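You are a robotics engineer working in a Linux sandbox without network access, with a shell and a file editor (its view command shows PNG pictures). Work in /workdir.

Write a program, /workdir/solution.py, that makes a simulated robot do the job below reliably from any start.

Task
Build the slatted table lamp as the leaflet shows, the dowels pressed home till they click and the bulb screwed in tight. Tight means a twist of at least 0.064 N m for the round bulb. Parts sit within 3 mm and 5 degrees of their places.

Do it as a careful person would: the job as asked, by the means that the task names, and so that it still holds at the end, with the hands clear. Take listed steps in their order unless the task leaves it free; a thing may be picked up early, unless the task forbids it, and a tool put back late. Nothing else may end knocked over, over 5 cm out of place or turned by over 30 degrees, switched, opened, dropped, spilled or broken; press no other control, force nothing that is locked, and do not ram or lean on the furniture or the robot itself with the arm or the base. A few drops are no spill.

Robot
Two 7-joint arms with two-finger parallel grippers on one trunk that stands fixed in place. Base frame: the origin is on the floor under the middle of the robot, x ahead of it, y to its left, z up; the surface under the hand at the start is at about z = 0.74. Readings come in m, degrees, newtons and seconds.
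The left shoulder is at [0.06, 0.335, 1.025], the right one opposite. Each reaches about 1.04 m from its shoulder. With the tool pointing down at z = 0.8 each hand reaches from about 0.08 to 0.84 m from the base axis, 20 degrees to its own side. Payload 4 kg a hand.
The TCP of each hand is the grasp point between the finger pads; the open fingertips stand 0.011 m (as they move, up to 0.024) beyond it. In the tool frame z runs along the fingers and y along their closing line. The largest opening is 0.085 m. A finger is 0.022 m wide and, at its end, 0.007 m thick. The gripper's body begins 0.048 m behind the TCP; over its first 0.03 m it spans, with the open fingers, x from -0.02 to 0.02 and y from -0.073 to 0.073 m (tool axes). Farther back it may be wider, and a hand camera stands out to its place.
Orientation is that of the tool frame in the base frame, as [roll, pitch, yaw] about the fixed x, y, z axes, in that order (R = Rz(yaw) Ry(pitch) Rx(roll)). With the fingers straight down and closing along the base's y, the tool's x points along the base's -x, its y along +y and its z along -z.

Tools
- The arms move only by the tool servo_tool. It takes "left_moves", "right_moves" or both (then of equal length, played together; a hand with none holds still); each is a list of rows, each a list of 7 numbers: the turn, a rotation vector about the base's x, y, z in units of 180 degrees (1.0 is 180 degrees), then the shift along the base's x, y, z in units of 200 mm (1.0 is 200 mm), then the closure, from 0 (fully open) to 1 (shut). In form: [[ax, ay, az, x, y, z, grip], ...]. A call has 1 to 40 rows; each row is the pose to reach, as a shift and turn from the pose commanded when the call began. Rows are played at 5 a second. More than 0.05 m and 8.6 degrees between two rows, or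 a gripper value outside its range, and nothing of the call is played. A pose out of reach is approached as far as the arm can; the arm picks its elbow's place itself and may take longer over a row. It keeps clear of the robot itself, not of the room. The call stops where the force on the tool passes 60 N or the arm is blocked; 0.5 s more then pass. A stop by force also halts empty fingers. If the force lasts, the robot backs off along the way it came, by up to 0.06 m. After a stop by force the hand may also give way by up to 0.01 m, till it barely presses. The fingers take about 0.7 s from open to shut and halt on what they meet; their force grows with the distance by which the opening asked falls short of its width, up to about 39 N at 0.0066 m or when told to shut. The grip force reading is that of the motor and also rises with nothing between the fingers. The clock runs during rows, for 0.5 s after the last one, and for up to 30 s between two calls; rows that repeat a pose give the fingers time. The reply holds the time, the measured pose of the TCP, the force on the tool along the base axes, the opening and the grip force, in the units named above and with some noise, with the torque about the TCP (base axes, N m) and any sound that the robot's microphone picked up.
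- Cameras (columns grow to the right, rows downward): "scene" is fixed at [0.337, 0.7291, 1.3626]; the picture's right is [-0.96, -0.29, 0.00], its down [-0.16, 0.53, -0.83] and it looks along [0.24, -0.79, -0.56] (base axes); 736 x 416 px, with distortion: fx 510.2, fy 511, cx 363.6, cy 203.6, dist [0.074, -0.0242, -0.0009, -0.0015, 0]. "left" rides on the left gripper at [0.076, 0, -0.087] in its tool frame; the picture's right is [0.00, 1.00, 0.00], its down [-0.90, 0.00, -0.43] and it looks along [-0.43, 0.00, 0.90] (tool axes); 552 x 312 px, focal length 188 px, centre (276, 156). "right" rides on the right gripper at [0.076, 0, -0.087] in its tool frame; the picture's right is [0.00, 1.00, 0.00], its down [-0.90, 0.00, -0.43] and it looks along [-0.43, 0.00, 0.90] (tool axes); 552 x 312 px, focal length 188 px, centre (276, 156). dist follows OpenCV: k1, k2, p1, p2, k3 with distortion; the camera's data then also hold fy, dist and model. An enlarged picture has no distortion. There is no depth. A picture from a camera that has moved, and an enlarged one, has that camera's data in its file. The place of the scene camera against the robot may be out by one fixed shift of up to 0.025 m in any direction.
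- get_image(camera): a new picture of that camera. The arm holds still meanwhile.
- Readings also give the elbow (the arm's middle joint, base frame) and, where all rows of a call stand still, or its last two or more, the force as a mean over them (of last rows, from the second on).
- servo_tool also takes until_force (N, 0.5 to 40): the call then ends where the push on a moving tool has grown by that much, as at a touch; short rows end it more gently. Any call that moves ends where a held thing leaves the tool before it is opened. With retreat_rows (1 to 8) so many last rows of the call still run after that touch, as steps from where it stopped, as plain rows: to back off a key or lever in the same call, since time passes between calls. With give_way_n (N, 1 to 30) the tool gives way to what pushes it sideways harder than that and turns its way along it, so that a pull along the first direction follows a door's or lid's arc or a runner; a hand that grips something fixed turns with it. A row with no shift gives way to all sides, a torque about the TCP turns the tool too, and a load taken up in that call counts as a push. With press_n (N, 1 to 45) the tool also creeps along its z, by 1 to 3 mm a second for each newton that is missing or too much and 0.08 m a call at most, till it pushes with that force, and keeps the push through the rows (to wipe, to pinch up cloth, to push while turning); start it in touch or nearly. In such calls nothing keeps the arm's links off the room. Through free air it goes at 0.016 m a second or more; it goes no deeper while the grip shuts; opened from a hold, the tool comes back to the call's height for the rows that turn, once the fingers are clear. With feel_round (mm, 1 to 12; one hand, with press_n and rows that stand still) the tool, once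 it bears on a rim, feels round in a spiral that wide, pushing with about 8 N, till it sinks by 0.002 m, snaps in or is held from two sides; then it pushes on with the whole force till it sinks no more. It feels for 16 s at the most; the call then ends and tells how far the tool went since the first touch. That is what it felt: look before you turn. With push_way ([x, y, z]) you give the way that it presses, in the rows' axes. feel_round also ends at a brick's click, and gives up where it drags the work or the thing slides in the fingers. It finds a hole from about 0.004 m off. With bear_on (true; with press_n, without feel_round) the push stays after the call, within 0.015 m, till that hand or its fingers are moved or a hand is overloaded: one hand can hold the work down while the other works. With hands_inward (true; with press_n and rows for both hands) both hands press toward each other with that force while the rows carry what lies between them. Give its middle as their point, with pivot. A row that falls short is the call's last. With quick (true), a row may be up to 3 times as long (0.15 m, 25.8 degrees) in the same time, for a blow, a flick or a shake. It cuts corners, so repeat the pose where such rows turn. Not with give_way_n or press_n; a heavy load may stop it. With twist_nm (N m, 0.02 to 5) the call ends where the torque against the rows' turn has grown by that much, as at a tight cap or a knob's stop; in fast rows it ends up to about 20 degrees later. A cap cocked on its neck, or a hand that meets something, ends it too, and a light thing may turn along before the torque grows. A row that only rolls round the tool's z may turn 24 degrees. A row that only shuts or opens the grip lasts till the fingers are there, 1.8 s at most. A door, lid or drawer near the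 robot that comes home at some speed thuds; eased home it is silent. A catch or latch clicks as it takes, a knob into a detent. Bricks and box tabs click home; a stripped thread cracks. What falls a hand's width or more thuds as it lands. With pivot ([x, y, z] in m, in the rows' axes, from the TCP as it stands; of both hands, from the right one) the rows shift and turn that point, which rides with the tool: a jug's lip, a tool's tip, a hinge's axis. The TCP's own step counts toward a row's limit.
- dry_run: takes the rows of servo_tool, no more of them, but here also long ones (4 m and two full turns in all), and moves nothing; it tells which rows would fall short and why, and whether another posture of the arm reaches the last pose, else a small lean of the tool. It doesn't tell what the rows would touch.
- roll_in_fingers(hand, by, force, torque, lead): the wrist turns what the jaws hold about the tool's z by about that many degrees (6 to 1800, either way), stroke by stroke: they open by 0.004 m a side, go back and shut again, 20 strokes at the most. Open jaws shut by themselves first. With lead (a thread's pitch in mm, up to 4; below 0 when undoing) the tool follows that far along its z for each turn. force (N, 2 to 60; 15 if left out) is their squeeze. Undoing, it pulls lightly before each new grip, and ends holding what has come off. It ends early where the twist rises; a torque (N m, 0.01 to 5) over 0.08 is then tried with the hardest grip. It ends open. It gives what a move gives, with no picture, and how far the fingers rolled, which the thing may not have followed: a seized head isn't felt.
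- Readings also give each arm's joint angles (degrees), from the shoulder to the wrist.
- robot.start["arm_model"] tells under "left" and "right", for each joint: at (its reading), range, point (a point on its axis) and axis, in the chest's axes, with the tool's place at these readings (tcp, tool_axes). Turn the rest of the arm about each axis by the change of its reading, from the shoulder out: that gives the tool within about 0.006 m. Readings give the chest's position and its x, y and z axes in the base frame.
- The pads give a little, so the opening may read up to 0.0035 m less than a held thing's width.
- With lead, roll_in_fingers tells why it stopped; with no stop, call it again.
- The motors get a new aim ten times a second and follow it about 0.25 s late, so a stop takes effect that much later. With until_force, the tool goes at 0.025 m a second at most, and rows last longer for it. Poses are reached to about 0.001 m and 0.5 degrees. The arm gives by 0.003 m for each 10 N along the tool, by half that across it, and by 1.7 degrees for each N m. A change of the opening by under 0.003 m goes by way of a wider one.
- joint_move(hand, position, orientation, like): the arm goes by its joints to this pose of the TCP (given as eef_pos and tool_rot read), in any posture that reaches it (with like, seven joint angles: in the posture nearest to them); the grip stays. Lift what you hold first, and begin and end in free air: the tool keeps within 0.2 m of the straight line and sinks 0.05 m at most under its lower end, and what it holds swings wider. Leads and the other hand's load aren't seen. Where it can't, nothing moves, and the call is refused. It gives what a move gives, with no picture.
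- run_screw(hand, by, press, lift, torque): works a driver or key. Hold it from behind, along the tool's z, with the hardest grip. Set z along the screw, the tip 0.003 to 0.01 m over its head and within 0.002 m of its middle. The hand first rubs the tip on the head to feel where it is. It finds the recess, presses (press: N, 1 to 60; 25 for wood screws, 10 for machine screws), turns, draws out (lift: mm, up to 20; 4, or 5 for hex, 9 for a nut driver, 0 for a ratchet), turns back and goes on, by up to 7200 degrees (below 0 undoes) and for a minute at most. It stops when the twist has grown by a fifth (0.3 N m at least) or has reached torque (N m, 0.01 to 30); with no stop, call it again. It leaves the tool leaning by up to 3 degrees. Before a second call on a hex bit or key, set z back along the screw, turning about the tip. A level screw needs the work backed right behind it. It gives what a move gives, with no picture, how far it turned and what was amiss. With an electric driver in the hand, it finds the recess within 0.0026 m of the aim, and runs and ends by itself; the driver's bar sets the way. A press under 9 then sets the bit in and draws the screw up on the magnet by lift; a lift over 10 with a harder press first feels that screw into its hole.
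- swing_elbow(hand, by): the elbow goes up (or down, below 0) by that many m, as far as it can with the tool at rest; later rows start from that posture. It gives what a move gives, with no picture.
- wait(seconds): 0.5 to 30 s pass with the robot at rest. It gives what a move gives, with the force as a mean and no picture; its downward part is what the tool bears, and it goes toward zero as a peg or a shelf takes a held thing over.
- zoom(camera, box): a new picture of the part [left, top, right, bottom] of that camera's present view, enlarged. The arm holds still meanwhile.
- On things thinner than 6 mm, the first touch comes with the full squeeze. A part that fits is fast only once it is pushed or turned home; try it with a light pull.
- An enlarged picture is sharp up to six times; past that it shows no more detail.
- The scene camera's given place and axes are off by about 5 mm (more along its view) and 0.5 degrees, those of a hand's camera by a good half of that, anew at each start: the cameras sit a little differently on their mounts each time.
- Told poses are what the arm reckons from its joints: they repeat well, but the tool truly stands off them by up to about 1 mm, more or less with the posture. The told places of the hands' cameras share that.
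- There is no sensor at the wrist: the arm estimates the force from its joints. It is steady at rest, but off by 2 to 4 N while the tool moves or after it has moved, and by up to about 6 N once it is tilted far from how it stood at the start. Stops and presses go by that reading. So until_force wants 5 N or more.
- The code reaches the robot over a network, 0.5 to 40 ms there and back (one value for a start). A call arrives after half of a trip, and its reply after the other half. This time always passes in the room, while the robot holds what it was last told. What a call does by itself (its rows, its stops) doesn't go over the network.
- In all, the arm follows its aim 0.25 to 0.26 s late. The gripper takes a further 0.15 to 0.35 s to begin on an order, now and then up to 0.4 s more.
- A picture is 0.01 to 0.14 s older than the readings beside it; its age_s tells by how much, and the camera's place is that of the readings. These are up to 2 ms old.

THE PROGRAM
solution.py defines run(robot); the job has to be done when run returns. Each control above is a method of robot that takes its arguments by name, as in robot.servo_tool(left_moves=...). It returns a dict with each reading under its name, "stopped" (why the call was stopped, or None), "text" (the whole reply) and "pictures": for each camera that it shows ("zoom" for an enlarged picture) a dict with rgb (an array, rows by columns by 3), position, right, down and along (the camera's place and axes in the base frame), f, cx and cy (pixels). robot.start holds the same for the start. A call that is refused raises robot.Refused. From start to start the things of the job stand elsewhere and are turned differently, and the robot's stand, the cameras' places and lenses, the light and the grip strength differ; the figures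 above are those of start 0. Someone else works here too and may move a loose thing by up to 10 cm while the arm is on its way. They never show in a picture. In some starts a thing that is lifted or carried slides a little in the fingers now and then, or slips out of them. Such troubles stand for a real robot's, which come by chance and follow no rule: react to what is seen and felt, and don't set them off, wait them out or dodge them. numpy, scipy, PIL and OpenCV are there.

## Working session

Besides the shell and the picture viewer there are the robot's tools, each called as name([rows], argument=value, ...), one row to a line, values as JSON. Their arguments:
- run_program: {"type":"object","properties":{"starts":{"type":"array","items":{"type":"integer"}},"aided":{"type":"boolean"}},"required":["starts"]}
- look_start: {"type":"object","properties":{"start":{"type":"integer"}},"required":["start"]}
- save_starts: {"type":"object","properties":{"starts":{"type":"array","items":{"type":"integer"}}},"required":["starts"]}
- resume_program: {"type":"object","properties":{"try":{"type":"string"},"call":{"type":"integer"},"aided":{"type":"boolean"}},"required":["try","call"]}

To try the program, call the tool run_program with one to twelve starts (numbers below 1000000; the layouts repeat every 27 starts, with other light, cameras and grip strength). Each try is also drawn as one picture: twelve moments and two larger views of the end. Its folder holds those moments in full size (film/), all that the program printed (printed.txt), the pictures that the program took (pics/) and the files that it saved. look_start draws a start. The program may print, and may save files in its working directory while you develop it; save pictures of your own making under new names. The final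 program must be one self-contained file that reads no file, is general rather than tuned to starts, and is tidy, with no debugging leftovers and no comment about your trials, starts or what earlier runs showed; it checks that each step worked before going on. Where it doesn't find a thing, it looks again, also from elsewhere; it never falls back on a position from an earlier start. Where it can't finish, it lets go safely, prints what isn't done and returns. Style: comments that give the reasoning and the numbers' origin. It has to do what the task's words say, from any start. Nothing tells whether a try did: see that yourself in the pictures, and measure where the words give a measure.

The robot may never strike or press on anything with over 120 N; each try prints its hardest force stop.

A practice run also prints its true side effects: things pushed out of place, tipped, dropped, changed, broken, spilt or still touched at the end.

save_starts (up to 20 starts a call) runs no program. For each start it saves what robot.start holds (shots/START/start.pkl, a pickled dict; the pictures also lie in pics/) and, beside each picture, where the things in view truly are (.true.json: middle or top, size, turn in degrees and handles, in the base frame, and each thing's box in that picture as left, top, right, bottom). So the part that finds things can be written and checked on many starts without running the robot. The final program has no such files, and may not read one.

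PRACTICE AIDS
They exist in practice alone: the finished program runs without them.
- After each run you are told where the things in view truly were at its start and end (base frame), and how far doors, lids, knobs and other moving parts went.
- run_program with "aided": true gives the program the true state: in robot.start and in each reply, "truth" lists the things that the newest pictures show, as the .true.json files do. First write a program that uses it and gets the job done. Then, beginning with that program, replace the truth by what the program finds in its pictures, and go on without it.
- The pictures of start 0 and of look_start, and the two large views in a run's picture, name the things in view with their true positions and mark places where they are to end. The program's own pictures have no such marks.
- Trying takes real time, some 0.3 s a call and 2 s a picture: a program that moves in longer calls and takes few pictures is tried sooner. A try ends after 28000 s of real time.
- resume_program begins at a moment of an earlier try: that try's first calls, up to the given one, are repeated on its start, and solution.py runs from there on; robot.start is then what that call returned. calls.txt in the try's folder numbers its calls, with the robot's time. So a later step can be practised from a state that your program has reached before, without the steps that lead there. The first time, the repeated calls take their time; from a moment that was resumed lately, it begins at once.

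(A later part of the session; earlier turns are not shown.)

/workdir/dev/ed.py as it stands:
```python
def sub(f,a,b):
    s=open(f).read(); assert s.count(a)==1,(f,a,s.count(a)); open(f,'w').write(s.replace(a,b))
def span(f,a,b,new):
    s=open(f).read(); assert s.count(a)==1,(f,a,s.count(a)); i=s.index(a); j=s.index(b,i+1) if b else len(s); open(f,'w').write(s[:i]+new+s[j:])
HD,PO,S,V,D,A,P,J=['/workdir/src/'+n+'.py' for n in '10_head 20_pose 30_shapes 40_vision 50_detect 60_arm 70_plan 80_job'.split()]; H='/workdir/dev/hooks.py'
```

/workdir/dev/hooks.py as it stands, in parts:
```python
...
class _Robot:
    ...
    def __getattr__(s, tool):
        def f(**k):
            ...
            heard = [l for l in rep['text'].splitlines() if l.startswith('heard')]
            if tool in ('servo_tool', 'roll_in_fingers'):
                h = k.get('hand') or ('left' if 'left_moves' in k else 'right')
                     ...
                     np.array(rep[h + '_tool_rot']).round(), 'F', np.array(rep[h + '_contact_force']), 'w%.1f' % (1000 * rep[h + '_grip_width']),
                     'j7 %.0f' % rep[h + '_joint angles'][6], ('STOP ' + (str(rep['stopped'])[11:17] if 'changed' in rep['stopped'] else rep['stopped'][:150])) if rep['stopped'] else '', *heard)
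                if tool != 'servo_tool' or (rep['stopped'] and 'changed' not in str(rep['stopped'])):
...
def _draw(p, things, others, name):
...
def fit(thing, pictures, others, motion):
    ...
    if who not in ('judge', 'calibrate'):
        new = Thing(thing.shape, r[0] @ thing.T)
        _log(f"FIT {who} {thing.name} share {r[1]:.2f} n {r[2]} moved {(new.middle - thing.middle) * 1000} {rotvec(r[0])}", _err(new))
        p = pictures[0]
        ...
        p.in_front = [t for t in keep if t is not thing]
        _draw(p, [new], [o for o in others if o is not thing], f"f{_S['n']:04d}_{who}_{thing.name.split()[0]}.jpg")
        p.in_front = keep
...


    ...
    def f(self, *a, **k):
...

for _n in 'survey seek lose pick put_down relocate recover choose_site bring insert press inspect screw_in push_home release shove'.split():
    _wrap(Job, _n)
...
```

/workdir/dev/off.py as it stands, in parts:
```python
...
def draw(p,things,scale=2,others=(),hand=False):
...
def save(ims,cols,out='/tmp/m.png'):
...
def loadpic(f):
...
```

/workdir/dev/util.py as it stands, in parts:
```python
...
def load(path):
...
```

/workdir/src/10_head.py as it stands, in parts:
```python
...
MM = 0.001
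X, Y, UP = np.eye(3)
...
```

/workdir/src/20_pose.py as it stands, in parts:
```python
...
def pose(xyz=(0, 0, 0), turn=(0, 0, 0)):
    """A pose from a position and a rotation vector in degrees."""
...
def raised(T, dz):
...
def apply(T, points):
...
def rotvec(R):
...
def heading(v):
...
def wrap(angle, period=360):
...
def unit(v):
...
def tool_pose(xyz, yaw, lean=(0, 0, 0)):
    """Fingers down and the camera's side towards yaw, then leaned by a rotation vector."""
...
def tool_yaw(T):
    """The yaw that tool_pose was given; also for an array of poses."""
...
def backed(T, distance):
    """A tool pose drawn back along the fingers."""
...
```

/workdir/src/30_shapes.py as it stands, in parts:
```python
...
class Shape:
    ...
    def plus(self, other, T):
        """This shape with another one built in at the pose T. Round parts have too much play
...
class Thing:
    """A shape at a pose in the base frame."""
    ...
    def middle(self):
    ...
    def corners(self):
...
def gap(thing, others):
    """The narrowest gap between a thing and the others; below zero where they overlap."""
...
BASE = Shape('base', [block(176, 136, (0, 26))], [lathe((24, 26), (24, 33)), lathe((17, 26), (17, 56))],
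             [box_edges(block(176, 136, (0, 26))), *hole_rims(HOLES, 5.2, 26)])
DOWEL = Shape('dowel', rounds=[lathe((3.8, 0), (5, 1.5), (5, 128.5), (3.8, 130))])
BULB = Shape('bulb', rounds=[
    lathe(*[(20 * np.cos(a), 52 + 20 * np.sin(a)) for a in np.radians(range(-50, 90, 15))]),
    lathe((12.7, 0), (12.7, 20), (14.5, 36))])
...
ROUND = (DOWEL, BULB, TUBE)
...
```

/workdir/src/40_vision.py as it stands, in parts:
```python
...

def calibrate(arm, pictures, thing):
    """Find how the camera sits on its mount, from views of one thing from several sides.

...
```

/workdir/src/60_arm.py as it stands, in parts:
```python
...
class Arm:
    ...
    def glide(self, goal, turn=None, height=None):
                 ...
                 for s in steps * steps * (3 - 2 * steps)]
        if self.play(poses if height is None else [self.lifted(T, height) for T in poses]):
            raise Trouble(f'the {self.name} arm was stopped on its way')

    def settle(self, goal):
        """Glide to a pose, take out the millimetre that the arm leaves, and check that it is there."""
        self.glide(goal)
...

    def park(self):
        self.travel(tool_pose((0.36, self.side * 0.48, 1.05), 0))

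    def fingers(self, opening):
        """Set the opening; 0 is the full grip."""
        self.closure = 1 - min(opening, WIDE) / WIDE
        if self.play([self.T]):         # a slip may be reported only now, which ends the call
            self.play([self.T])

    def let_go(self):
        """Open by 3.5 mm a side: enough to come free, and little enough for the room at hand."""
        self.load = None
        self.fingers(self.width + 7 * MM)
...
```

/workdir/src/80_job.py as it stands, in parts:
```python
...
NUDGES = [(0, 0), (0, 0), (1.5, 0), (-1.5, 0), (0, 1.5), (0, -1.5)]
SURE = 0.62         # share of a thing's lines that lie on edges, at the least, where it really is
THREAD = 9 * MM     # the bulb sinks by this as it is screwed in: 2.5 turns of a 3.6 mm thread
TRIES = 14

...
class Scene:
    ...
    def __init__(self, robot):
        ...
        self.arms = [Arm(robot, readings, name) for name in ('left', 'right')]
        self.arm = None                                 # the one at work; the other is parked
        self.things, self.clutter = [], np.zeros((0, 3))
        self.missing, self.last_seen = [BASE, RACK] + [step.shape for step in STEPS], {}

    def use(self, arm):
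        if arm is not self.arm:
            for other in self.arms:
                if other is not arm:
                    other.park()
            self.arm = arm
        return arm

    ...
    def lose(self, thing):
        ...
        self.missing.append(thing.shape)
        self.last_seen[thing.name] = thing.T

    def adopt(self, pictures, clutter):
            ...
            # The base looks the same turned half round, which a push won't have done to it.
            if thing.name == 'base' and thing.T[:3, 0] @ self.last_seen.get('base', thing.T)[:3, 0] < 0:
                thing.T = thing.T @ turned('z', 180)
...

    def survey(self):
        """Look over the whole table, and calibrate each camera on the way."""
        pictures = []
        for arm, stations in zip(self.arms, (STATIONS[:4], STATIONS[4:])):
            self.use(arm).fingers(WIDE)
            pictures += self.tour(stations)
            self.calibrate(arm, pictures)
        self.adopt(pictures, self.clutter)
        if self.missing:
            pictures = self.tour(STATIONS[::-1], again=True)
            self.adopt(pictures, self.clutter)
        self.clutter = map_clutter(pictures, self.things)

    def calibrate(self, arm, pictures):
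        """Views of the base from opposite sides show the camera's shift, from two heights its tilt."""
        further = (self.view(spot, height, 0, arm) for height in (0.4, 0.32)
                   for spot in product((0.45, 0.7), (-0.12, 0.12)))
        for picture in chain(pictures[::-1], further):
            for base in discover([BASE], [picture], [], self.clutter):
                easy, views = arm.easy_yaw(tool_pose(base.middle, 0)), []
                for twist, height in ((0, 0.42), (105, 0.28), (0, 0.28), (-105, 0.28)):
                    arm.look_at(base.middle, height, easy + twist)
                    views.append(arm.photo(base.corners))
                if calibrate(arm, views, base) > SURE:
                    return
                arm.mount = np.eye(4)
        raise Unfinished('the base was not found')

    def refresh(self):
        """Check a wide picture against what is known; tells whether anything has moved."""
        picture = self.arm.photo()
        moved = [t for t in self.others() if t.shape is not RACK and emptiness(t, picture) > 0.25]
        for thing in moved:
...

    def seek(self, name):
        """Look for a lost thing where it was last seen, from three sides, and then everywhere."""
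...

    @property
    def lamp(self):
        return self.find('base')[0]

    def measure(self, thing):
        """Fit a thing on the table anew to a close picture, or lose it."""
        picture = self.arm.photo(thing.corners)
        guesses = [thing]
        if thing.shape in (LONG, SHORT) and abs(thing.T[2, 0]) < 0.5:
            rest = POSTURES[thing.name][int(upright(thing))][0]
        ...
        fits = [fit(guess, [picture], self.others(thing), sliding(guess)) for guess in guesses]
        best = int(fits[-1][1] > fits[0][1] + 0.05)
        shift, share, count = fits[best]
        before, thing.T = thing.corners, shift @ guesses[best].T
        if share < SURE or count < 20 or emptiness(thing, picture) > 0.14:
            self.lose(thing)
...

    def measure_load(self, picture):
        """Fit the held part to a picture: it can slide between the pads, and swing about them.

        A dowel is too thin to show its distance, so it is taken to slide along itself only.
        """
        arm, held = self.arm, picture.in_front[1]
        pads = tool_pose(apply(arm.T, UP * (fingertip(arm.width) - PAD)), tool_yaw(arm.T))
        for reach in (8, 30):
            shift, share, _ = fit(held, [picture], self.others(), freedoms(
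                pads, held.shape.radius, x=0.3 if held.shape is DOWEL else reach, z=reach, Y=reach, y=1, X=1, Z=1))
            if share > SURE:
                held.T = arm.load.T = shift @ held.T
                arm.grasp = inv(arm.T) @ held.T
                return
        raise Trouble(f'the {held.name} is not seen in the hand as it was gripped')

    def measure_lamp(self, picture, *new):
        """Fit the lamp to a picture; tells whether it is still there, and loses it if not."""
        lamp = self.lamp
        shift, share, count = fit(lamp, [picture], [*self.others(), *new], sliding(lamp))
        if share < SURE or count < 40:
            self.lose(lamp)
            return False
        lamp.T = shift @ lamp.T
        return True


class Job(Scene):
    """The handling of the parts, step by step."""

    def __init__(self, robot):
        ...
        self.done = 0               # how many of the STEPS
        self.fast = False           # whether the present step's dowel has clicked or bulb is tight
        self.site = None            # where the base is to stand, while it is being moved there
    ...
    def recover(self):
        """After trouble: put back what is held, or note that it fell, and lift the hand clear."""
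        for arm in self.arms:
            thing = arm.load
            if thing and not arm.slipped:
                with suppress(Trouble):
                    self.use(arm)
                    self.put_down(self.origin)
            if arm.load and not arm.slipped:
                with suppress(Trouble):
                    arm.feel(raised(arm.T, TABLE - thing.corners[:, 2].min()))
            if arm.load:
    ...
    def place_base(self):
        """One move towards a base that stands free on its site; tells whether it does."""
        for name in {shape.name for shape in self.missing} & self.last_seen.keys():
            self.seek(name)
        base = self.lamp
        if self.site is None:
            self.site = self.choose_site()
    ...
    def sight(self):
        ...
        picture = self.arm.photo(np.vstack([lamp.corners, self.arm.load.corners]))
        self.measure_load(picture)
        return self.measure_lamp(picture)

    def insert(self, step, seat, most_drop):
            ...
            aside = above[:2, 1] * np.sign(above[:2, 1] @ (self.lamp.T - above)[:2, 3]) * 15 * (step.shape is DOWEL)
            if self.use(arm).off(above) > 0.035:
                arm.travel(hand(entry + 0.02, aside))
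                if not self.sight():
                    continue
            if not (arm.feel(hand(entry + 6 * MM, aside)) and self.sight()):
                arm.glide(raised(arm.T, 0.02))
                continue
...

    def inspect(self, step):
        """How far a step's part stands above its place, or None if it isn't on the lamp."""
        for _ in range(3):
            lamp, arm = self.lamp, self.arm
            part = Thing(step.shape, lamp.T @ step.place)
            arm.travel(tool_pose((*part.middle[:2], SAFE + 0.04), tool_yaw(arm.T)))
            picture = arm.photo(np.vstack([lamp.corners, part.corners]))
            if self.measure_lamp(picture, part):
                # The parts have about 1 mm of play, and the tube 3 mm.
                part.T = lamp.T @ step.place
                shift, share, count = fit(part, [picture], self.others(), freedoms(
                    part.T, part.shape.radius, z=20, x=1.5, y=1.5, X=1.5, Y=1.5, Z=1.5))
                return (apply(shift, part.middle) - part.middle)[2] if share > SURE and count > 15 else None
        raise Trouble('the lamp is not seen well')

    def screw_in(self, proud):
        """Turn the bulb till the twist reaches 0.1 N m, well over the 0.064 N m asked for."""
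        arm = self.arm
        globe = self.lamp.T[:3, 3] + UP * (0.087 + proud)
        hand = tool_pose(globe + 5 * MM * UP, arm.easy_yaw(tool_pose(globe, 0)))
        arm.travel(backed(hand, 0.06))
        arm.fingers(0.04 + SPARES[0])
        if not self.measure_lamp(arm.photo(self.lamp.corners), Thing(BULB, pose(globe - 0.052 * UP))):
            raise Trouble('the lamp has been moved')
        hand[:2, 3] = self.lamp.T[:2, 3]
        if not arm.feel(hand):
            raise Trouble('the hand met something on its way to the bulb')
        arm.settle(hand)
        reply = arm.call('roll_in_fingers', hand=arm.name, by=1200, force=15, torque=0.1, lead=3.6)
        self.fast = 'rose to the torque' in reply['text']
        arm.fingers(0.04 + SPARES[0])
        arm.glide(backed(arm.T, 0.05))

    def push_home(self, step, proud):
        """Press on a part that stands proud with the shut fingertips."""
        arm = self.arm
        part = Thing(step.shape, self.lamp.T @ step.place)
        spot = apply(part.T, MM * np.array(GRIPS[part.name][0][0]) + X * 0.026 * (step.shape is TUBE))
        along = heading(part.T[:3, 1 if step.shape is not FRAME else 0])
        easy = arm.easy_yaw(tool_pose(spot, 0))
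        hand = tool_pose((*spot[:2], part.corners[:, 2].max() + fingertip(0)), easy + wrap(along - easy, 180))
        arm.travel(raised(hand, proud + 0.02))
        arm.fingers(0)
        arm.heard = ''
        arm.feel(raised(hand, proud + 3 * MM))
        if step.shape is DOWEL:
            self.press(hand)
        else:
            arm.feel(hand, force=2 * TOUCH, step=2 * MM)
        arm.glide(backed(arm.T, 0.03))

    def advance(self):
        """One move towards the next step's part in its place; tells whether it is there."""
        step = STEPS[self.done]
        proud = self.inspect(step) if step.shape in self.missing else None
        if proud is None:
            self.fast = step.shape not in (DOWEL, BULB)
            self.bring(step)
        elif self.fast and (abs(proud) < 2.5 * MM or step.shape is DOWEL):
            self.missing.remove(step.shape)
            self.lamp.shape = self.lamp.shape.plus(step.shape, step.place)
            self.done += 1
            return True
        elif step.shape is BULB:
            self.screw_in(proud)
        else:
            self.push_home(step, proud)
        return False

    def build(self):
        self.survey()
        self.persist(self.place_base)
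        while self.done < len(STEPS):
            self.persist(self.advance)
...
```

View /tmp/m.png

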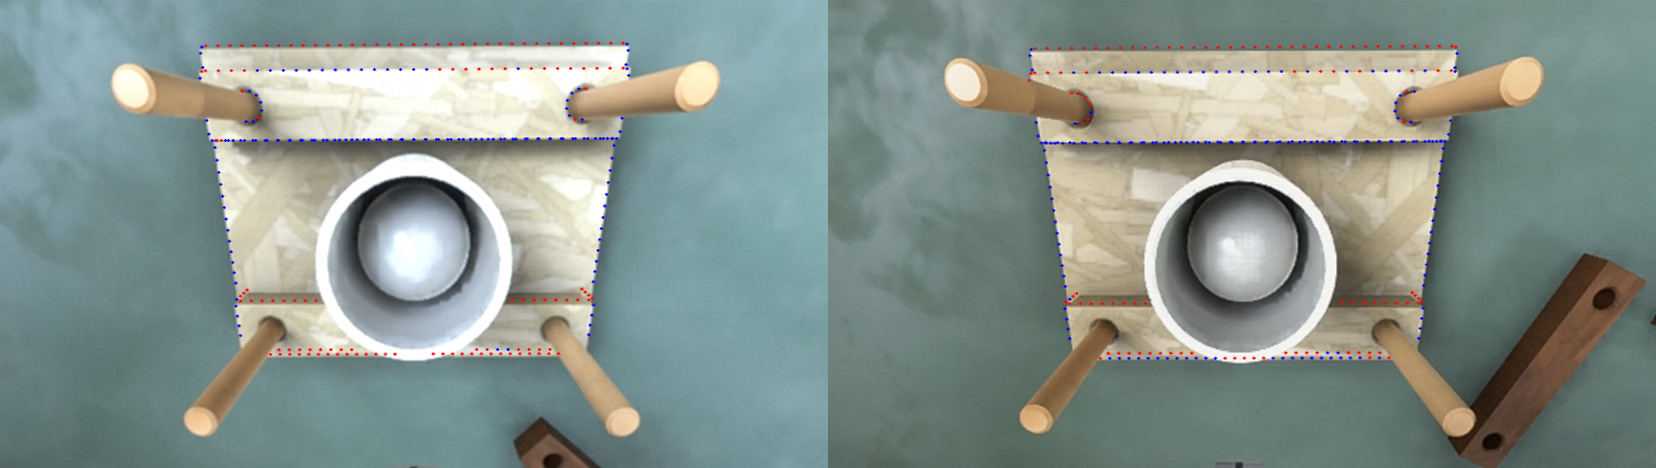

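```bash
cd /workdir && awk '$1+0>=350 && $1+0<=368' runs/011_start11/log.txt | sed -e 's/  */ /g' | cut -c1-140; echo; awk '$1+0>=433 && $1+0<=450' runs/011_start6/log.txt | grep -v 'l3 ' | sed -e 's/  */ /g' | cut -c1-140; echo; grep -h -B1 '> release' runs/011_start*/log.txt | grep u12 | awk '{print ($0 ~ /STOP/)}' | sort | uniq -c
```

```text
 350 708.0 . l5u6 [ 470.6 -142.6 914.5] [-180. -2. -75.] F [-0.4 -0.1 -0.3] w24.0 j7 10 
 351 708.0 FIT measure_load long slat share 0.82 n 61 moved [-0.2 0.1 0.3] [ 0.3 0. -0. ] err [ 0.6 -1.4 1.4] yaw 0.1 tilt 0.4/2
 351 708.0 FIT measure_lamp base share 0.84 n 193 moved [0.3 0.2 0. ] [ 0. 0. -0.1] err [ 1.2 0. -0. ] yaw 0.3 tilt 0.0/0
 352 709.3 . l3 [ 469.8 -142.2 913.4] [-180. -2. -75.] F [ 0. 0.2 -0.3] w24.0 j7 9 
 353 710.4 . l3 [ 471.3 -142.1 913.8] [-180. -3. -75.] F [0.1 0.9 0.2] w24.0 j7 10 
 354 711.5 . l3 [ 471.3 -142.2 913.5] [-180. -2. -75.] F [1.1 0.3 0. ] w24.0 j7 10 
 355 714.0 . l10u12 [ 470. -142.3 899.3] [-180. -3. -75.] F [ 0.6 -0.2 0. ] w24.0 j7 9 
 356 719.7 . l26u12 [ 470.3 -142.4 831.2] [-180. -3. -75.] F [-0.5 0.4 2.5] w24.0 j7 7 
 356 719.7 > release
 357 721.2 . l3 [ 470.4 -142.3 831.2] [-180. -3. -75.] F [-0.4 1. 2.8] w31.2 j7 7 
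 358 722.7 . l5 [ 469.4 -139.6 879.7] [-180. -3. -75.] F [-0.5 0.7 -0.5] w31.2 j7 8 
 358 722.7 > lose long slat[457. -91. 813.]
 358 722.7 > inspect long slat
 359 724.2 . l5 [ 469.5 -139.5 924.6] [-180. -3. -75.] F [ 0.8 1.8 -0.8] w31.2 j7 10 
 360 725.7 . l5 [457.4 -91.3 940.1] [180. 0. -75.] F [ 0.2 -1.2 0. ] w31.2 j7 10 
 361 725.7 FIT measure_lamp base share 0.65 n 173 moved [-1. -0.4 0. ] [0. 0. 0.1] err [ 0.2 -0.4 -0. ] yaw 0.4 tilt 0.0/0
 361 725.7 FIT inspect long slat share 0.68 n 76 moved [-0.2 0.1 28.8] [-0.7 -0.2 0.1] err [ 0.4 -1.5 0.8] yaw 0.5 tilt 0.7/4
 361 725.7 < inspect 0.0288 cpu 0.1
 361 725.7 > push_home long slat 0.0288
 362 730.5 . l21 [446.4 -51.1 924.2] [180. 0. 14.] F [0.6 0. 0.6] w31.2 j7 -69 
 363 732.2 . l3 [446.4 -51.1 924.2] [180. 0. 14.] F [0.5 0.2 0.4] w0.0 j7 -69 
 364 735.6 . l18u6 [446.2 -50.6 860.6] [180. 0. 14.] F [0.2 0. 1.3] w0.0 j7 -70 STOP row 14
 365 737.5 . l26u12 [448.4 -53.4 860.1] [-180. -0. 14.] F [ 0.3 -0.5 0.8] w0.0 j7 -70 STOP row 7 
 366 739.0 . l5 [448.6 -53.9 890.4] [-180. -0. 14.] F [ 0.5 1.1 -0.7] w0.0 j7 -69 
 366 739.0 > inspect long slat
 367 740.5 . l5 [448.2 -53.7 925. ] [-180. -0. 14.] F [0.7 0.1 1. ] w0.0 j7 -68 
 368 742.0 . l5 [456.2 -90.8 939.2] [-180. 0. 14.] F [ 1.4 0.1 -0.3] w0.0 j7 -69 

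 433 823.8 FIT measure_load long slat share 0.77 n 57 moved [-0.4 0.4 -0.9] [ 0.9 -0. -0.1] err [-0.5 0.9 -0.1] yaw -0.4 tilt 0.8/0
 433 823.8 FIT measure_lamp base share 0.91 n 119 moved [ 0.5 -0.6 0. ] [ 0. 0. -0.2] err [-0.4 0.3 -0. ] yaw -0.6 tilt 0.0/0
 434 825.5 . l5u6 [525.4 -74.1 915.7] [180. -1. -90.] F [-0.7 1.8 -1.6] w24.0 j7 38 
 435 825.5 FIT measure_load long slat share 0.86 n 57 moved [-0.2 -0.1 0.3] [-1. -0. 0.1] err [-0.7 0.9 0.2] yaw -0.5 tilt 0.9/1
 435 825.5 FIT measure_lamp base share 0.92 n 118 moved [-0.3 0.2 0. ] [0. 0. 0.1] err [-0.7 0.5 -0. ] yaw -0.6 tilt 0.0/0
 437 829.3 . l10u12 [525.5 -74.3 899.6] [180. 0. -91.] F [-1.2 1.5 -1.1] w24.0 j7 38 
 438 835.0 . l26u12 [524.9 -74.1 831.7] [180. 0. -91.] F [-0.3 0.8 2.8] w24.0 j7 35 
 438 835.0 > release
 440 838.1 . l5 [524.3 -74.3 880.3] [-180. 0. -91.] F [-1.3 1.1 0.6] w31.2 j7 36 
 440 838.1 > lose long slat[525. -20. 814.]
 440 838.1 > inspect long slat
 441 839.6 . l5 [524.8 -74.1 924.6] [-180. 0. -91.] F [-1.9 2.1 0.2] w31.2 j7 38 
 442 841.4 . l6 [525.1 -20.6 939.6] [180. 0. -91.] F [-0.3 1.4 0.4] w31.2 j7 41 
 443 841.4 FIT measure_lamp base share 0.97 n 105 moved [ 0.1 -0.1 0. ] [ 0. 0. -0.] err [-0.6 0.4 -0. ] yaw -0.6 tilt 0.0/0
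 443 841.4 FIT inspect long slat share 0.75 n 77 moved [ 0. -0.4 25.3] [ 0.1 0.1 -0.5] err [-0.6 -0.5 -2.7] yaw -0.1 tilt 0.1/3
 443 841.4 < inspect 0.0253 cpu 0.1
 443 841.4 > push_home long slat 0.0253
 444 846.4 . l22 [525.8 21.5 924.2] [180. -0. -1.] F [-1. 1.3 -0.1] w31.2 j7 -37 
 446 851.4 . l19u6 [525.8 22.1 862.7] [180. -0. -1.] F [-0.1 1.3 1.2] w0.0 j7 -38 STOP row 14
 447 853.2 . l27u12 [526.7 21.8 862.4] [-180. -0. -1.] F [-1. 0.8 1. ] w0.0 j7 -38 STOP row 6 
 448 854.7 . l5 [525.3 22.8 892.5] [-180. -0. -1.] F [-1.6 1.8 1.8] w0.0 j7 -38 
 448 854.7 > inspect long slat
 449 856.3 . l5 [525.7 22.2 925. ] [-180. -0. -1.] F [-1.2 2.1 0.6] w0.0 j7 -37 
 450 857.8 . l5 [525.4 -19.8 939.8] [180. 0. -0.] F [0.2 2.3 1.1] w0.0 j7 -40 

     57 0
      3 1
```

```bash
cd /workdir
cat > /tmp/t3.py <<'E'
exec(open('/workdir/dev/off.py').read())
np.set_printoptions(precision=2); rng=np.random.default_rng(1)
out=pickle.load(open('/tmp/loads.pkl','rb'))
def ml(p,T,w,others,slides=(0.3,8,30)):
    held=p.in_front[1]; held.T=T; H=p.d['T']
    pads=tool_pose(apply(H,UP*(fingertip(w)-PAD)),tool_yaw(H))
    return [fit(held,[p],others,freedoms(pads,held.shape.radius,x=1,y=1,z=s,Y=s,X=0.5,Z=10 if held.shape is BASE else 0.3)) for s in slides],pads
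ims=[]
for i,o in enumerate(out):
    if o[4]!='bulb' or o[3] or not out[i-1][3] or '010_' in o[0]: continue
    p=loadpic(o[10]); T=p.d['T']@o[9]
    if p.d['who']!='sight': continue
    F,pads=ml(p,T,p.d['width'],p.things,(0.3,8))
    print(o[0],o[1],[(round(f.share,2),f.count,((f.T-T)[:3,3]*1000).round(1).tolist()) for f in F],o[5].round(1))
    if len(ims)<2 and F[0].share<0.7:
        h=p.in_front[1]; h.T=F[0].T; p.in_front=p.in_front[:1]; ims.append(draw(p,[h],3,p.things)[200:800,500:1200])
if ims: save(ims,2)
E
python3 /tmp/t3.py | head -24
```

```text
/011_start0 214 [(np.float64(0.93), 42, [0.2, -0.5, -0.0]), (np.float64(0.93), 42, [0.1, -0.4, -0.1])] [ 0.  -0.9  0.9]
/011_start1 241 [(np.float64(0.83), 48, [0.4, -0.3, -0.0]), (np.float64(0.83), 48, [0.5, -0.4, -0.6])] [0.5 0.2 0.7]
011_start10 246 [(np.float64(0.71), 52, [-0.1, 0.1, 0.1]), (np.float64(0.73), 52, [0.0, 0.4, 0.2])] [-0.4  0.4  0.2]
011_start10 277 [(np.float64(0.73), 52, [0.6, 1.0, -0.1]), (np.float64(0.73), 52, [0.4, 0.8, -1.1])] [0.5 0.3 0.8]
011_start11 258 [(np.float64(0.75), 52, [0.7, 0.4, 0.1]), (np.float64(0.75), 52, [1.1, 0.7, -0.1])] [ 0.5  0.1 -0.5]
/011_start2 178 [(np.float64(0.83), 52, [-0.2, -0.2, 0.0]), (np.float64(0.85), 52, [0.1, -0.7, 1.4])] [ 0.4 -0.2 -1.3]
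/011_start2 251 [(np.float64(0.83), 52, [0.6, -0.7, 0.0]), (np.float64(0.81), 52, [0.7, -0.9, -0.2])] [1.2 0.7 0.6]
/011_start2 325 [(np.float64(0.83), 52, [0.2, -0.4, -0.0]), (np.float64(0.83), 52, [0.1, -0.3, -0.3])] [0.3 0.3 0.8]
/011_start2 396 [(np.float64(0.83), 52, [-0.4, 0.0, -0.0]), (np.float64(0.85), 52, [0.0, -0.6, 1.9])] [ 0.3 -0.1 -1.3]
/011_start2 474 [(np.float64(0.52), 42, [-0.5, 1.0, 0.0]), (np.float64(0.81), 42, [-0.8, 1.4, 4.8])] [-0.3 -0.5 -4.2]
/011_start2 551 [(np.float64(0.81), 52, [0.4, -0.6, -0.0]), (np.float64(0.81), 52, [0.4, -0.6, -0.3])] [ 0.5 -0.   0.7]
/011_start2 621 [(np.float64(0.83), 52, [0.4, -1.1, -0.1]), (np.float64(0.83), 52, [0.2, -0.9, -0.7])] [0.8 0.3 0.7]
/011_start2 690 [(np.float64(0.83), 52, [0.4, -0.8, -0.1]), (np.float64(0.83), 52, [0.2, -0.5, -0.8])] [0.5 0.2 1.3]
/011_start2 764 [(np.float64(0.83), 52, [-0.1, 0.2, 0.1]), (np.float64(0.83), 52, [0.2, -0.2, 0.6])] [ 0.   0.1 -0. ]
/011_start2 828 [(np.float64(0.85), 52, [-0.0, 0.2, 0.0]), (np.float64(0.81), 52, [0.3, -0.2, 1.8])] [ 1.   0.  -1.9]
/011_start2 896 [(np.float64(0.81), 52, [0.2, -0.7, -0.0]), (np.float64(0.77), 52, [0.2, -0.7, -0.1])] [0.7 0.  0.1]
/011_start2 968 [(np.float64(0.83), 52, [-0.6, 0.5, 0.1]), (np.float64(0.85), 52, [-0.6, 0.5, 0.4])] [-0.1  0.4  0.1]
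/011_start2 1037 [(np.float64(0.81), 52, [0.3, -0.6, -0.0]), (np.float64(0.85), 52, [0.2, -0.5, -0.2])] [1.  0.1 0.3]
/011_start3 249 [(np.float64(0.78), 51, [-0.5, -0.6, -0.0]), (np.float64(0.78), 51, [-0.5, -0.6, -0.4])] [-1.4 -0.3  0.5]
/011_start3 316 [(np.float64(0.44), 41, [-0.7, 0.1, -0.0]), (np.float64(0.73), 41, [-0.5, -0.4, 5.9])] [-0.4 -0.2 -5.2]
/011_start3 394 [(np.float64(0.76), 42, [-0.3, -0.6, -0.0]), (np.float64(0.76), 42, [1.7, -3.4, 0.0])] [-0.7  0.2  0.9]
/011_start3 463 [(np.float64(0.76), 51, [-0.1, -0.9, -0.1]), (np.float64(0.76), 51, [-0.1, -0.9, -0.6])] [-0.7 -0.3  0.8]
/011_start3 531 [(np.float64(0.76), 51, [-0.1, -1.1, -0.1]), (np.float64(0.76), 51, [-0.2, -0.9, -0.9])] [-0.8 -0.1  0.8]
/011_start3 558 [(np.float64(0.77), 52, [-0.1, 0.2, 0.1]), (np.float64(0.77), 52, [0.1, -0.1, 0.4])] [-1.8 -0.2 -0. ]
```

View /tmp/m.png

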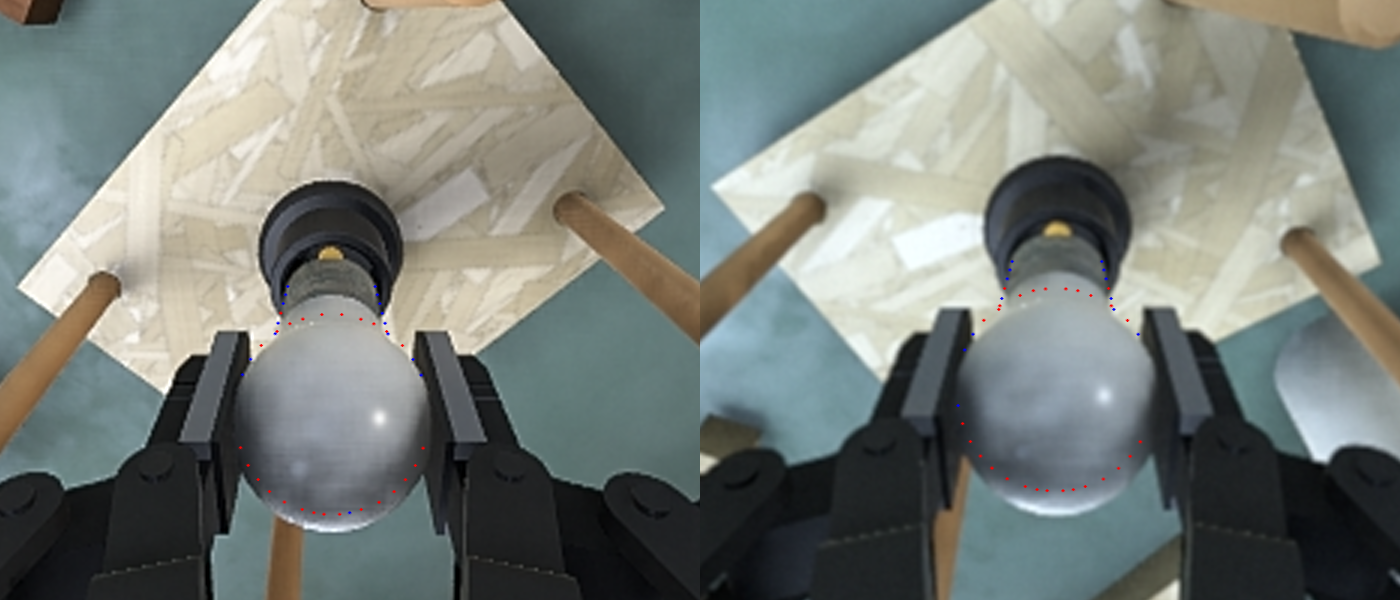

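```bash
cd /workdir && python3 - <<'E'
exec(open('dev/ed.py').read())
# ---- arm
sub(A,'''        if self.play(poses if height is None else [self.lifted(T, height) for T in poses]):
            raise Trouble(f'the {self.name} arm was stopped on its way')
''','''        if self.play(poses if height is None else [self.lifted(T, height) for T in poses]):
            raise Trouble(f'the {self.name} arm was stopped on its way')
        if self.off(goal) > 0.02:
            raise Trouble(f'the {self.name} arm fell short of a pose')
''')
sub(A,'''        for _ in range(3):
            if 0.9 * MM < self.off(goal) < 9 * MM:''','''        for _ in range(2):
            if 1.3 * MM < self.off(goal) < 9 * MM:''')
span(A,'    def park(self):','    def fingers','''    def park(self):
        """Go out of the other arm's way, and mend a posture that would run into a joint's limit.

        The shoulder reaches each place in two ways, with its first joint half a turn apart;
        only the one with that joint near zero serves the whole table.
        """
        self.travel(tool_pose((0.4, self.side * 0.52, 1.03), 0))
        if abs(self.readings[self.name + '_joint angles'][0]) > 100:
            self.call('joint_move', hand=self.name, position=self.T[:3, 3].tolist(), orientation=[180, 0, 0],
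                      like=[-50 * self.side, 15, 25 * self.side, 100, 0, 65, -25 * self.side])

''')
# ---- job
sub(J,"SURE = 0.62         # share of a thing's lines that lie on edges, at the least, where it really is\n",
"""# Where a thing really is, over 0.65 of its lines lie on edges, and elsewhere under 0.5.
SURE = 0.58
""")
sub(J,'''        self.missing, self.last_seen = [BASE, RACK] + [step.shape for step in STEPS], {}
''','''        self.missing = [BASE, RACK] + [step.shape for step in STEPS]
        self.last_seen = {}                             # where to look first for what is lost
        self.facing = X                                 # the way that the base's x points, roughly
''')
sub(J,'''        self.last_seen[thing.name] = thing.T
''','''        self.last_seen[thing.name] = thing.middle
        if thing.name == 'base':
            self.facing = thing.T[:3, 0]
''')
sub(J,"thing.T[:3, 0] @ self.last_seen.get('base', thing.T)[:3, 0] < 0:","thing.T[:3, 0] @ self.facing < 0:")
span(J,'    def survey(self):','    def refresh','''    def survey(self):
        """Look over the whole table, and calibrate each camera on the way."""
        pictures = []
        self.arms[0].park()
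        for arm, stations in zip(self.arms, (STATIONS[:4], STATIONS[4:])):
            self.use(arm).fingers(WIDE)
            pictures += self.tour(stations)
            self.calibrate(arm, pictures)
        self.adopt(pictures, self.clutter)
        if self.missing:
            pictures = self.tour(STATIONS[::-1], again=True)
            self.adopt(pictures, self.clutter)
        self.clutter = map_clutter(pictures, self.things)
        return True

    def calibrate(self, arm, pictures):
        """Views of the base from opposite sides show the camera's shift, from two heights its tilt."""
        further = (self.view(spot, height, 0, arm) for height in (0.4, 0.32)
                   for spot in product((0.45, 0.7), (-0.12, 0.12)))
        # The camera may sit so far out along its view that the base seems of another size.
        for picture, depth in ((p, d) for p in chain(pictures[::-1], further) for d in (0, 7, -7)):
            arm.mount = pose(depth * MM * UP)
            for base in discover([BASE], [picture], [], self.clutter):
                easy, views = arm.easy_yaw(tool_pose(base.middle, 0)), []
                for twist, height in ((0, 0.42), (105, 0.28), (0, 0.28), (-105, 0.28)):
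                    arm.look_at(base.middle, height, easy + twist)
                    views.append(arm.photo(base.corners))
                if calibrate(arm, views, base) > 0.75:
                    return
        raise Unfinished('the base was not found')

''')
span(J,'    def seek(self, name):','    @property','''    def seek_strays(self):
        """Look for each newly lost thing where it was last seen, from up to three sides."""
        while self.last_seen:
            (name, spot), pictures = self.last_seen.popitem(), []
            for yaw in (0, 50, -50):
                if self.lacks(name):
                    pictures.append(self.view(spot, 0.36, yaw))
                    self.adopt(pictures, self.clutter)

    def find(self, name):
        """The known things of a name; if there is none, the whole table is searched."""
        if not self.known(name):
            self.seek_strays()
        for again in (False, True):
            if not self.known(name):
                pictures = self.tour(STATIONS, again)
                self.adopt(pictures, self.clutter)
        if not self.known(name):
            self.adopt(pictures, self.clutter[:0])      # it may have been taken for clutter
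        if not self.known(name):
            raise Unfinished(f'no {name} was found')
        return self.known(name)

''')
span(J,'''        best = int(fits[-1][1]''','''        if share < SURE or count < 20''','''        before = thing.corners
        thing.T, share, count = first_best(fits, 0.05)
''')
span(J,'    def measure_load','class Job','''    def measure_load(self, picture):
        """Fit the held part to a picture; tells whether it is seen there.

        Mostly it sits as it was gripped. Else its weight or a push has made it slide up or down
        between the pads and swing about them; the base also turns about its round socket.
        """
        arm, held = self.arm, picture.in_front[1]
        pads = tool_pose(apply(arm.T, UP * (fingertip(arm.width) - PAD)), tool_yaw(arm.T))
        found = first_best([fit(held, [picture], self.others(), freedoms(
            pads, held.shape.radius, x=1, y=1, z=slide, X=0.5, Y=slide, Z=10 if held.shape is BASE else 0.3))
            for slide in (0.3, 8, 30)], 0.1)
        if found.share > SURE:
            held.T = arm.load.T = found.T
            arm.grasp = inv(arm.T) @ found.T
        return found.share > SURE

    def measure_lamp(self, picture, *new):
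        """Fit the lamp to a picture; tells whether it is still there, and loses it if not.

        Many of its edges have the same wood on both sides, so fewer of them show. Shifted along
        its length it would still match many, but the table would then show through it.
        """
        lamp = self.lamp
        lamp.T, share, count = fit(lamp, [picture], [*self.others(), *new], sliding(lamp))
        if share < 0.5 or count < 40 or emptiness(lamp, picture) > 0.04:
            self.lose(lamp)
        return lamp in self.things


''')
sub(V,'def calibrate(arm','''def first_best(fits, margin):
    """The best of some fits, where a later one must beat the earlier ones by a margin."""
    best = fits[0]
    for other in fits[1:]:
        if other.share > best.share + margin:
            best = other
    return best


def calibrate(arm''')
sub(J,'''        for name in {shape.name for shape in self.missing} & self.last_seen.keys():
            self.seek(name)
        base = self.lamp
''','''        self.seek_strays()
        base = self.lamp
''')
sub(J,'''        lamp = self.lamp
        seat = raised(''','''        self.seek_strays()
        lamp = self.lamp
        seat = raised(''')
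sub(J,'''        self.measure_load(picture)
        return self.measure_lamp(picture)
''','''        if not self.measure_load(picture):
            raise Trouble(f'the {self.arm.load.name} is not seen in the hand as it was gripped')
        return self.measure_lamp(picture)
''')
sub(J,'''            if self.use(arm).off(above) > 0.035:
                arm.travel(hand(entry + 0.02, aside))
                if not self.sight():
                    continue
            if not (arm.feel(hand(entry + 6 * MM, aside)) and self.sight()):
''','''            if self.use(arm).off(above) > 0.035:
                arm.travel(hand(entry + 0.02, aside))
                if not self.sight():
                    continue
            if not (arm.feel(hand(entry + 8 * MM, aside)) and self.sight()):
''')
span(J,'    def inspect(self, step):','    def screw_in','''    def inspect(self, step):
        """How far a step's part stands above its place, or None if it isn't on the lamp.

        A slat is seen along its length, where the shade doesn't hide it, from either end.
        """
        for turn in (0, 180):
            lamp, arm = self.lamp, self.arm
            part = Thing(step.shape, lamp.T @ step.place)
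            easy = arm.easy_yaw(tool_pose(part.middle, 0))
            yaw = easy + wrap(heading(part.T[:3, 0]) - tool_yaw(arm.T), 180) + wrap(tool_yaw(arm.T) - easy)
            yaw = (tool_yaw(arm.T) if step.shape in ROUND else yaw) + turn
            arm.travel(tool_pose((*part.middle[:2], SAFE + 0.04), easy + np.clip(wrap(yaw - easy), -135, 135)))
            picture = arm.photo(np.vstack([lamp.corners, part.corners]))
            if not self.measure_lamp(picture, part):
                raise Trouble('the lamp has been moved')
            # The parts have about 1 mm of play. A dowel's height is told by its click instead;
            # the others may have stuck anywhere on their way down from the entry.
            guesses = [(0, 0.1)] + [(rise, 16) for rise in range(16, step.entry - round(step.place[2, 3] / MM), 30)
                                    if step.shape is not DOWEL]
            fits = []
            for rise, reach in guesses:
                part.T = raised(lamp.T @ step.place, rise * MM)
                fits.append(fit(part, [picture], self.others(), freedoms(
                    part.T, part.shape.radius, x=1.5, y=1.5, z=reach, X=1.5, Y=1.5, Z=1.5)))
            found = first_best(fits, 0.15)
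            if found.share > SURE and found.count > 15:
                return (found.T - lamp.T @ step.place)[2, 3]
        return None

''')
sub(J,'''        arm.settle(hand)
        reply = arm.call(''','''        arm.settle(hand)
        arm.fingers(0.036)
        if arm.opening < 0.0375:        # from above, the empty socket looks like the 40 mm globe
            arm.glide(backed(arm.T, 0.05))
            return self.bring(STEPS[self.done])
        reply = arm.call(''')
span(J,'    def push_home','    def build','''    def push_home(self, step, proud):
        """Press on a part with the shut fingertips: on both its ends, as it may be stuck askew."""
        arm, part = self.arm, Thing(step.shape, self.lamp.T @ step.place)
        top, heights = part.corners[:, 2].max(), []
        for side in (1,) if step.shape is DOWEL else (1, -1):
            options = []
            for x, turn, lean in product(PUSHES[part.name], range(0, 360, 90), (0, 12, 24)):
                spot = (*apply(part.T, side * x * MM * X)[:2], top)
                outward = np.cross(UP, unit(np.multiply(spot - self.lamp.middle, (1, 1, 0))))
                options.append(backed(tool_pose(spot, heading(part.T[:3, 0]) + turn, lean * outward), fingertip(0)))
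            hand = next((T for T in options if arm.strain(T, 0.1, 30) < np.inf
                         and gap(hand_at(T, 0), self.others()) > 1.5 * MM), None)
            if hand is None:
                continue
            arm.travel(raised(hand, proud + 0.02))
            arm.fingers(0)
            arm.heard = ''
            arm.feel(raised(hand, proud + 5 * MM))
            if step.shape is DOWEL:
                self.press(hand)
            else:
                arm.feel(raised(hand, -4 * MM), force=2 * TOUCH, step=2 * MM)
            heights.append((arm.T - hand)[2, 3])
            arm.glide(raised(arm.T, 0.02))
        if step.shape is not DOWEL:
            self.fast = max(heights, default=np.inf) < 2.5 * MM

    def advance(self):
        """One move towards the next step's part in its place; tells whether it is there."""
        step = STEPS[self.done]
        proud = self.inspect(step) if step.shape in self.missing else None
        if proud is None:
            # The frame's height, found by touch, is the check on the whole stack under it.
            self.fast = step.shape in (TUBE, LONG, SHORT)
            self.bring(step)
        elif self.fast and proud < 4 * MM:
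            self.missing.remove(step.shape)
            self.lamp.shape = self.lamp.shape.plus(step.shape, step.place)
            self.done += 1
            return True
        elif step.shape is BULB:
            self.screw_in(proud)
        else:
            self.push_home(step, proud)
        return False

''')
sub(J,"        self.survey()\n","        self.persist(self.survey)\n")
sub(J,"THREAD = 9 * MM ","""# Where to press on each part, in mm from its middle; the first that leaves the hand room.
PUSHES = {'dowel': (0,), 'tube shade': (26,), 'long slat': (42, 34, 20), 'short slat': (22, 12, 0), 'frame': (68,)}
THREAD = 9 * MM """)
sub(J,"TRIES = 14","TRIES = 10")
sub(J,"whether the present step's dowel has clicked or bulb is tight","whether the present step's part is known to be home")
sub(J,'''        with suppress(Trouble):
            self.arm.glide(backed(self.arm.T, 0.02))
            self.arm.glide(self.arm.lifted(self.arm.T, SAFE))
''','''        with suppress(Trouble):
            self.arm.glide(backed(self.arm.T, 0.02))
            self.arm.glide(self.arm.lifted(self.arm.T, SAFE))
            if self.arm.wound_up:
                self.arm.park()
''')
sub(A,'''        if abs(self.readings[self.name + '_joint angles'][0]) > 100:
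''','''        if self.wound_up:
''')
span(A,'    def park(self):','        self.travel(tool_pose((0.4','''    @property
    def wound_up(self):
        """The shoulder reaches each place in two ways, with its first joint half a turn apart;
        only the one with that joint near zero serves the whole table within the joint's range."""
        return abs(self.readings[self.name + '_joint angles'][0]) > 110

    def park(self):
        """Go out of the other arm's way, and unwind the shoulder there if need be."""
''')
sub(J,"        self.arm = None                                 # the one at work; the other is parked","        self.arm = self.arms[0]                         # the one at work; the other is parked")
sub(J,"        self.arms[0].park()\n","        for arm in self.arms:\n            arm.park()\n")
sub(J,'''            for other in self.arms:
                if other is not arm:
                    other.park()
            self.arm = arm''','''            self.arm.park()
            self.arm = arm''')
# hooks
sub(H,"new = Thing(thing.shape, r[0] @ thing.T)","new = Thing(thing.shape, r[0])")
sub(H,"{rotvec(r[0])}","{rotvec(r[0] @ inv(thing.T))}")
sub(H,"        _draw(p, [new]","        if 0: _draw(p, [new]")
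sub(H,"'j7 %.0f' % rep[h + '_joint angles'][6]","'j1 %.0f j2 %.0f j7 %.0f' % tuple(rep[h + '_joint angles'][i] for i in (0, 1, 6))")
sub(H,"('servo_tool', 'roll_in_fingers')","('servo_tool', 'roll_in_fingers', 'joint_move')")
sub(H,"'survey seek lose","'survey seek_strays lose")
E
grep -n "seek(" src/*.py; sed -n '/def screw_in/,/def push_home/p' src/80_job.py
```

```text
    def screw_in(self, proud):
        """Turn the bulb till the twist reaches 0.1 N m, well over the 0.064 N m asked for."""
        arm = self.arm
        globe = self.lamp.T[:3, 3] + UP * (0.087 + proud)
        hand = tool_pose(globe + 5 * MM * UP, arm.easy_yaw(tool_pose(globe, 0)))
        arm.travel(backed(hand, 0.06))
        arm.fingers(0.04 + SPARES[0])
        if not self.measure_lamp(arm.photo(self.lamp.corners), Thing(BULB, pose(globe - 0.052 * UP))):
            raise Trouble('the lamp has been moved')
        hand[:2, 3] = self.lamp.T[:2, 3]
        if not arm.feel(hand):
            raise Trouble('the hand met something on its way to the bulb')
        arm.settle(hand)
        arm.fingers(0.036)
        if arm.opening < 0.0375:        # from above, the empty socket looks like the 40 mm globe
            arm.glide(backed(arm.T, 0.05))
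            return self.bring(STEPS[self.done])
        reply = arm.call('roll_in_fingers', hand=arm.name, by=1200, force=15, torque=0.1, lead=3.6)
        self.fast = 'rose to the torque' in reply['text']
        arm.fingers(0.04 + SPARES[0])
        arm.glide(backed(arm.T, 0.05))

    def push_home(self, step, proud):
```

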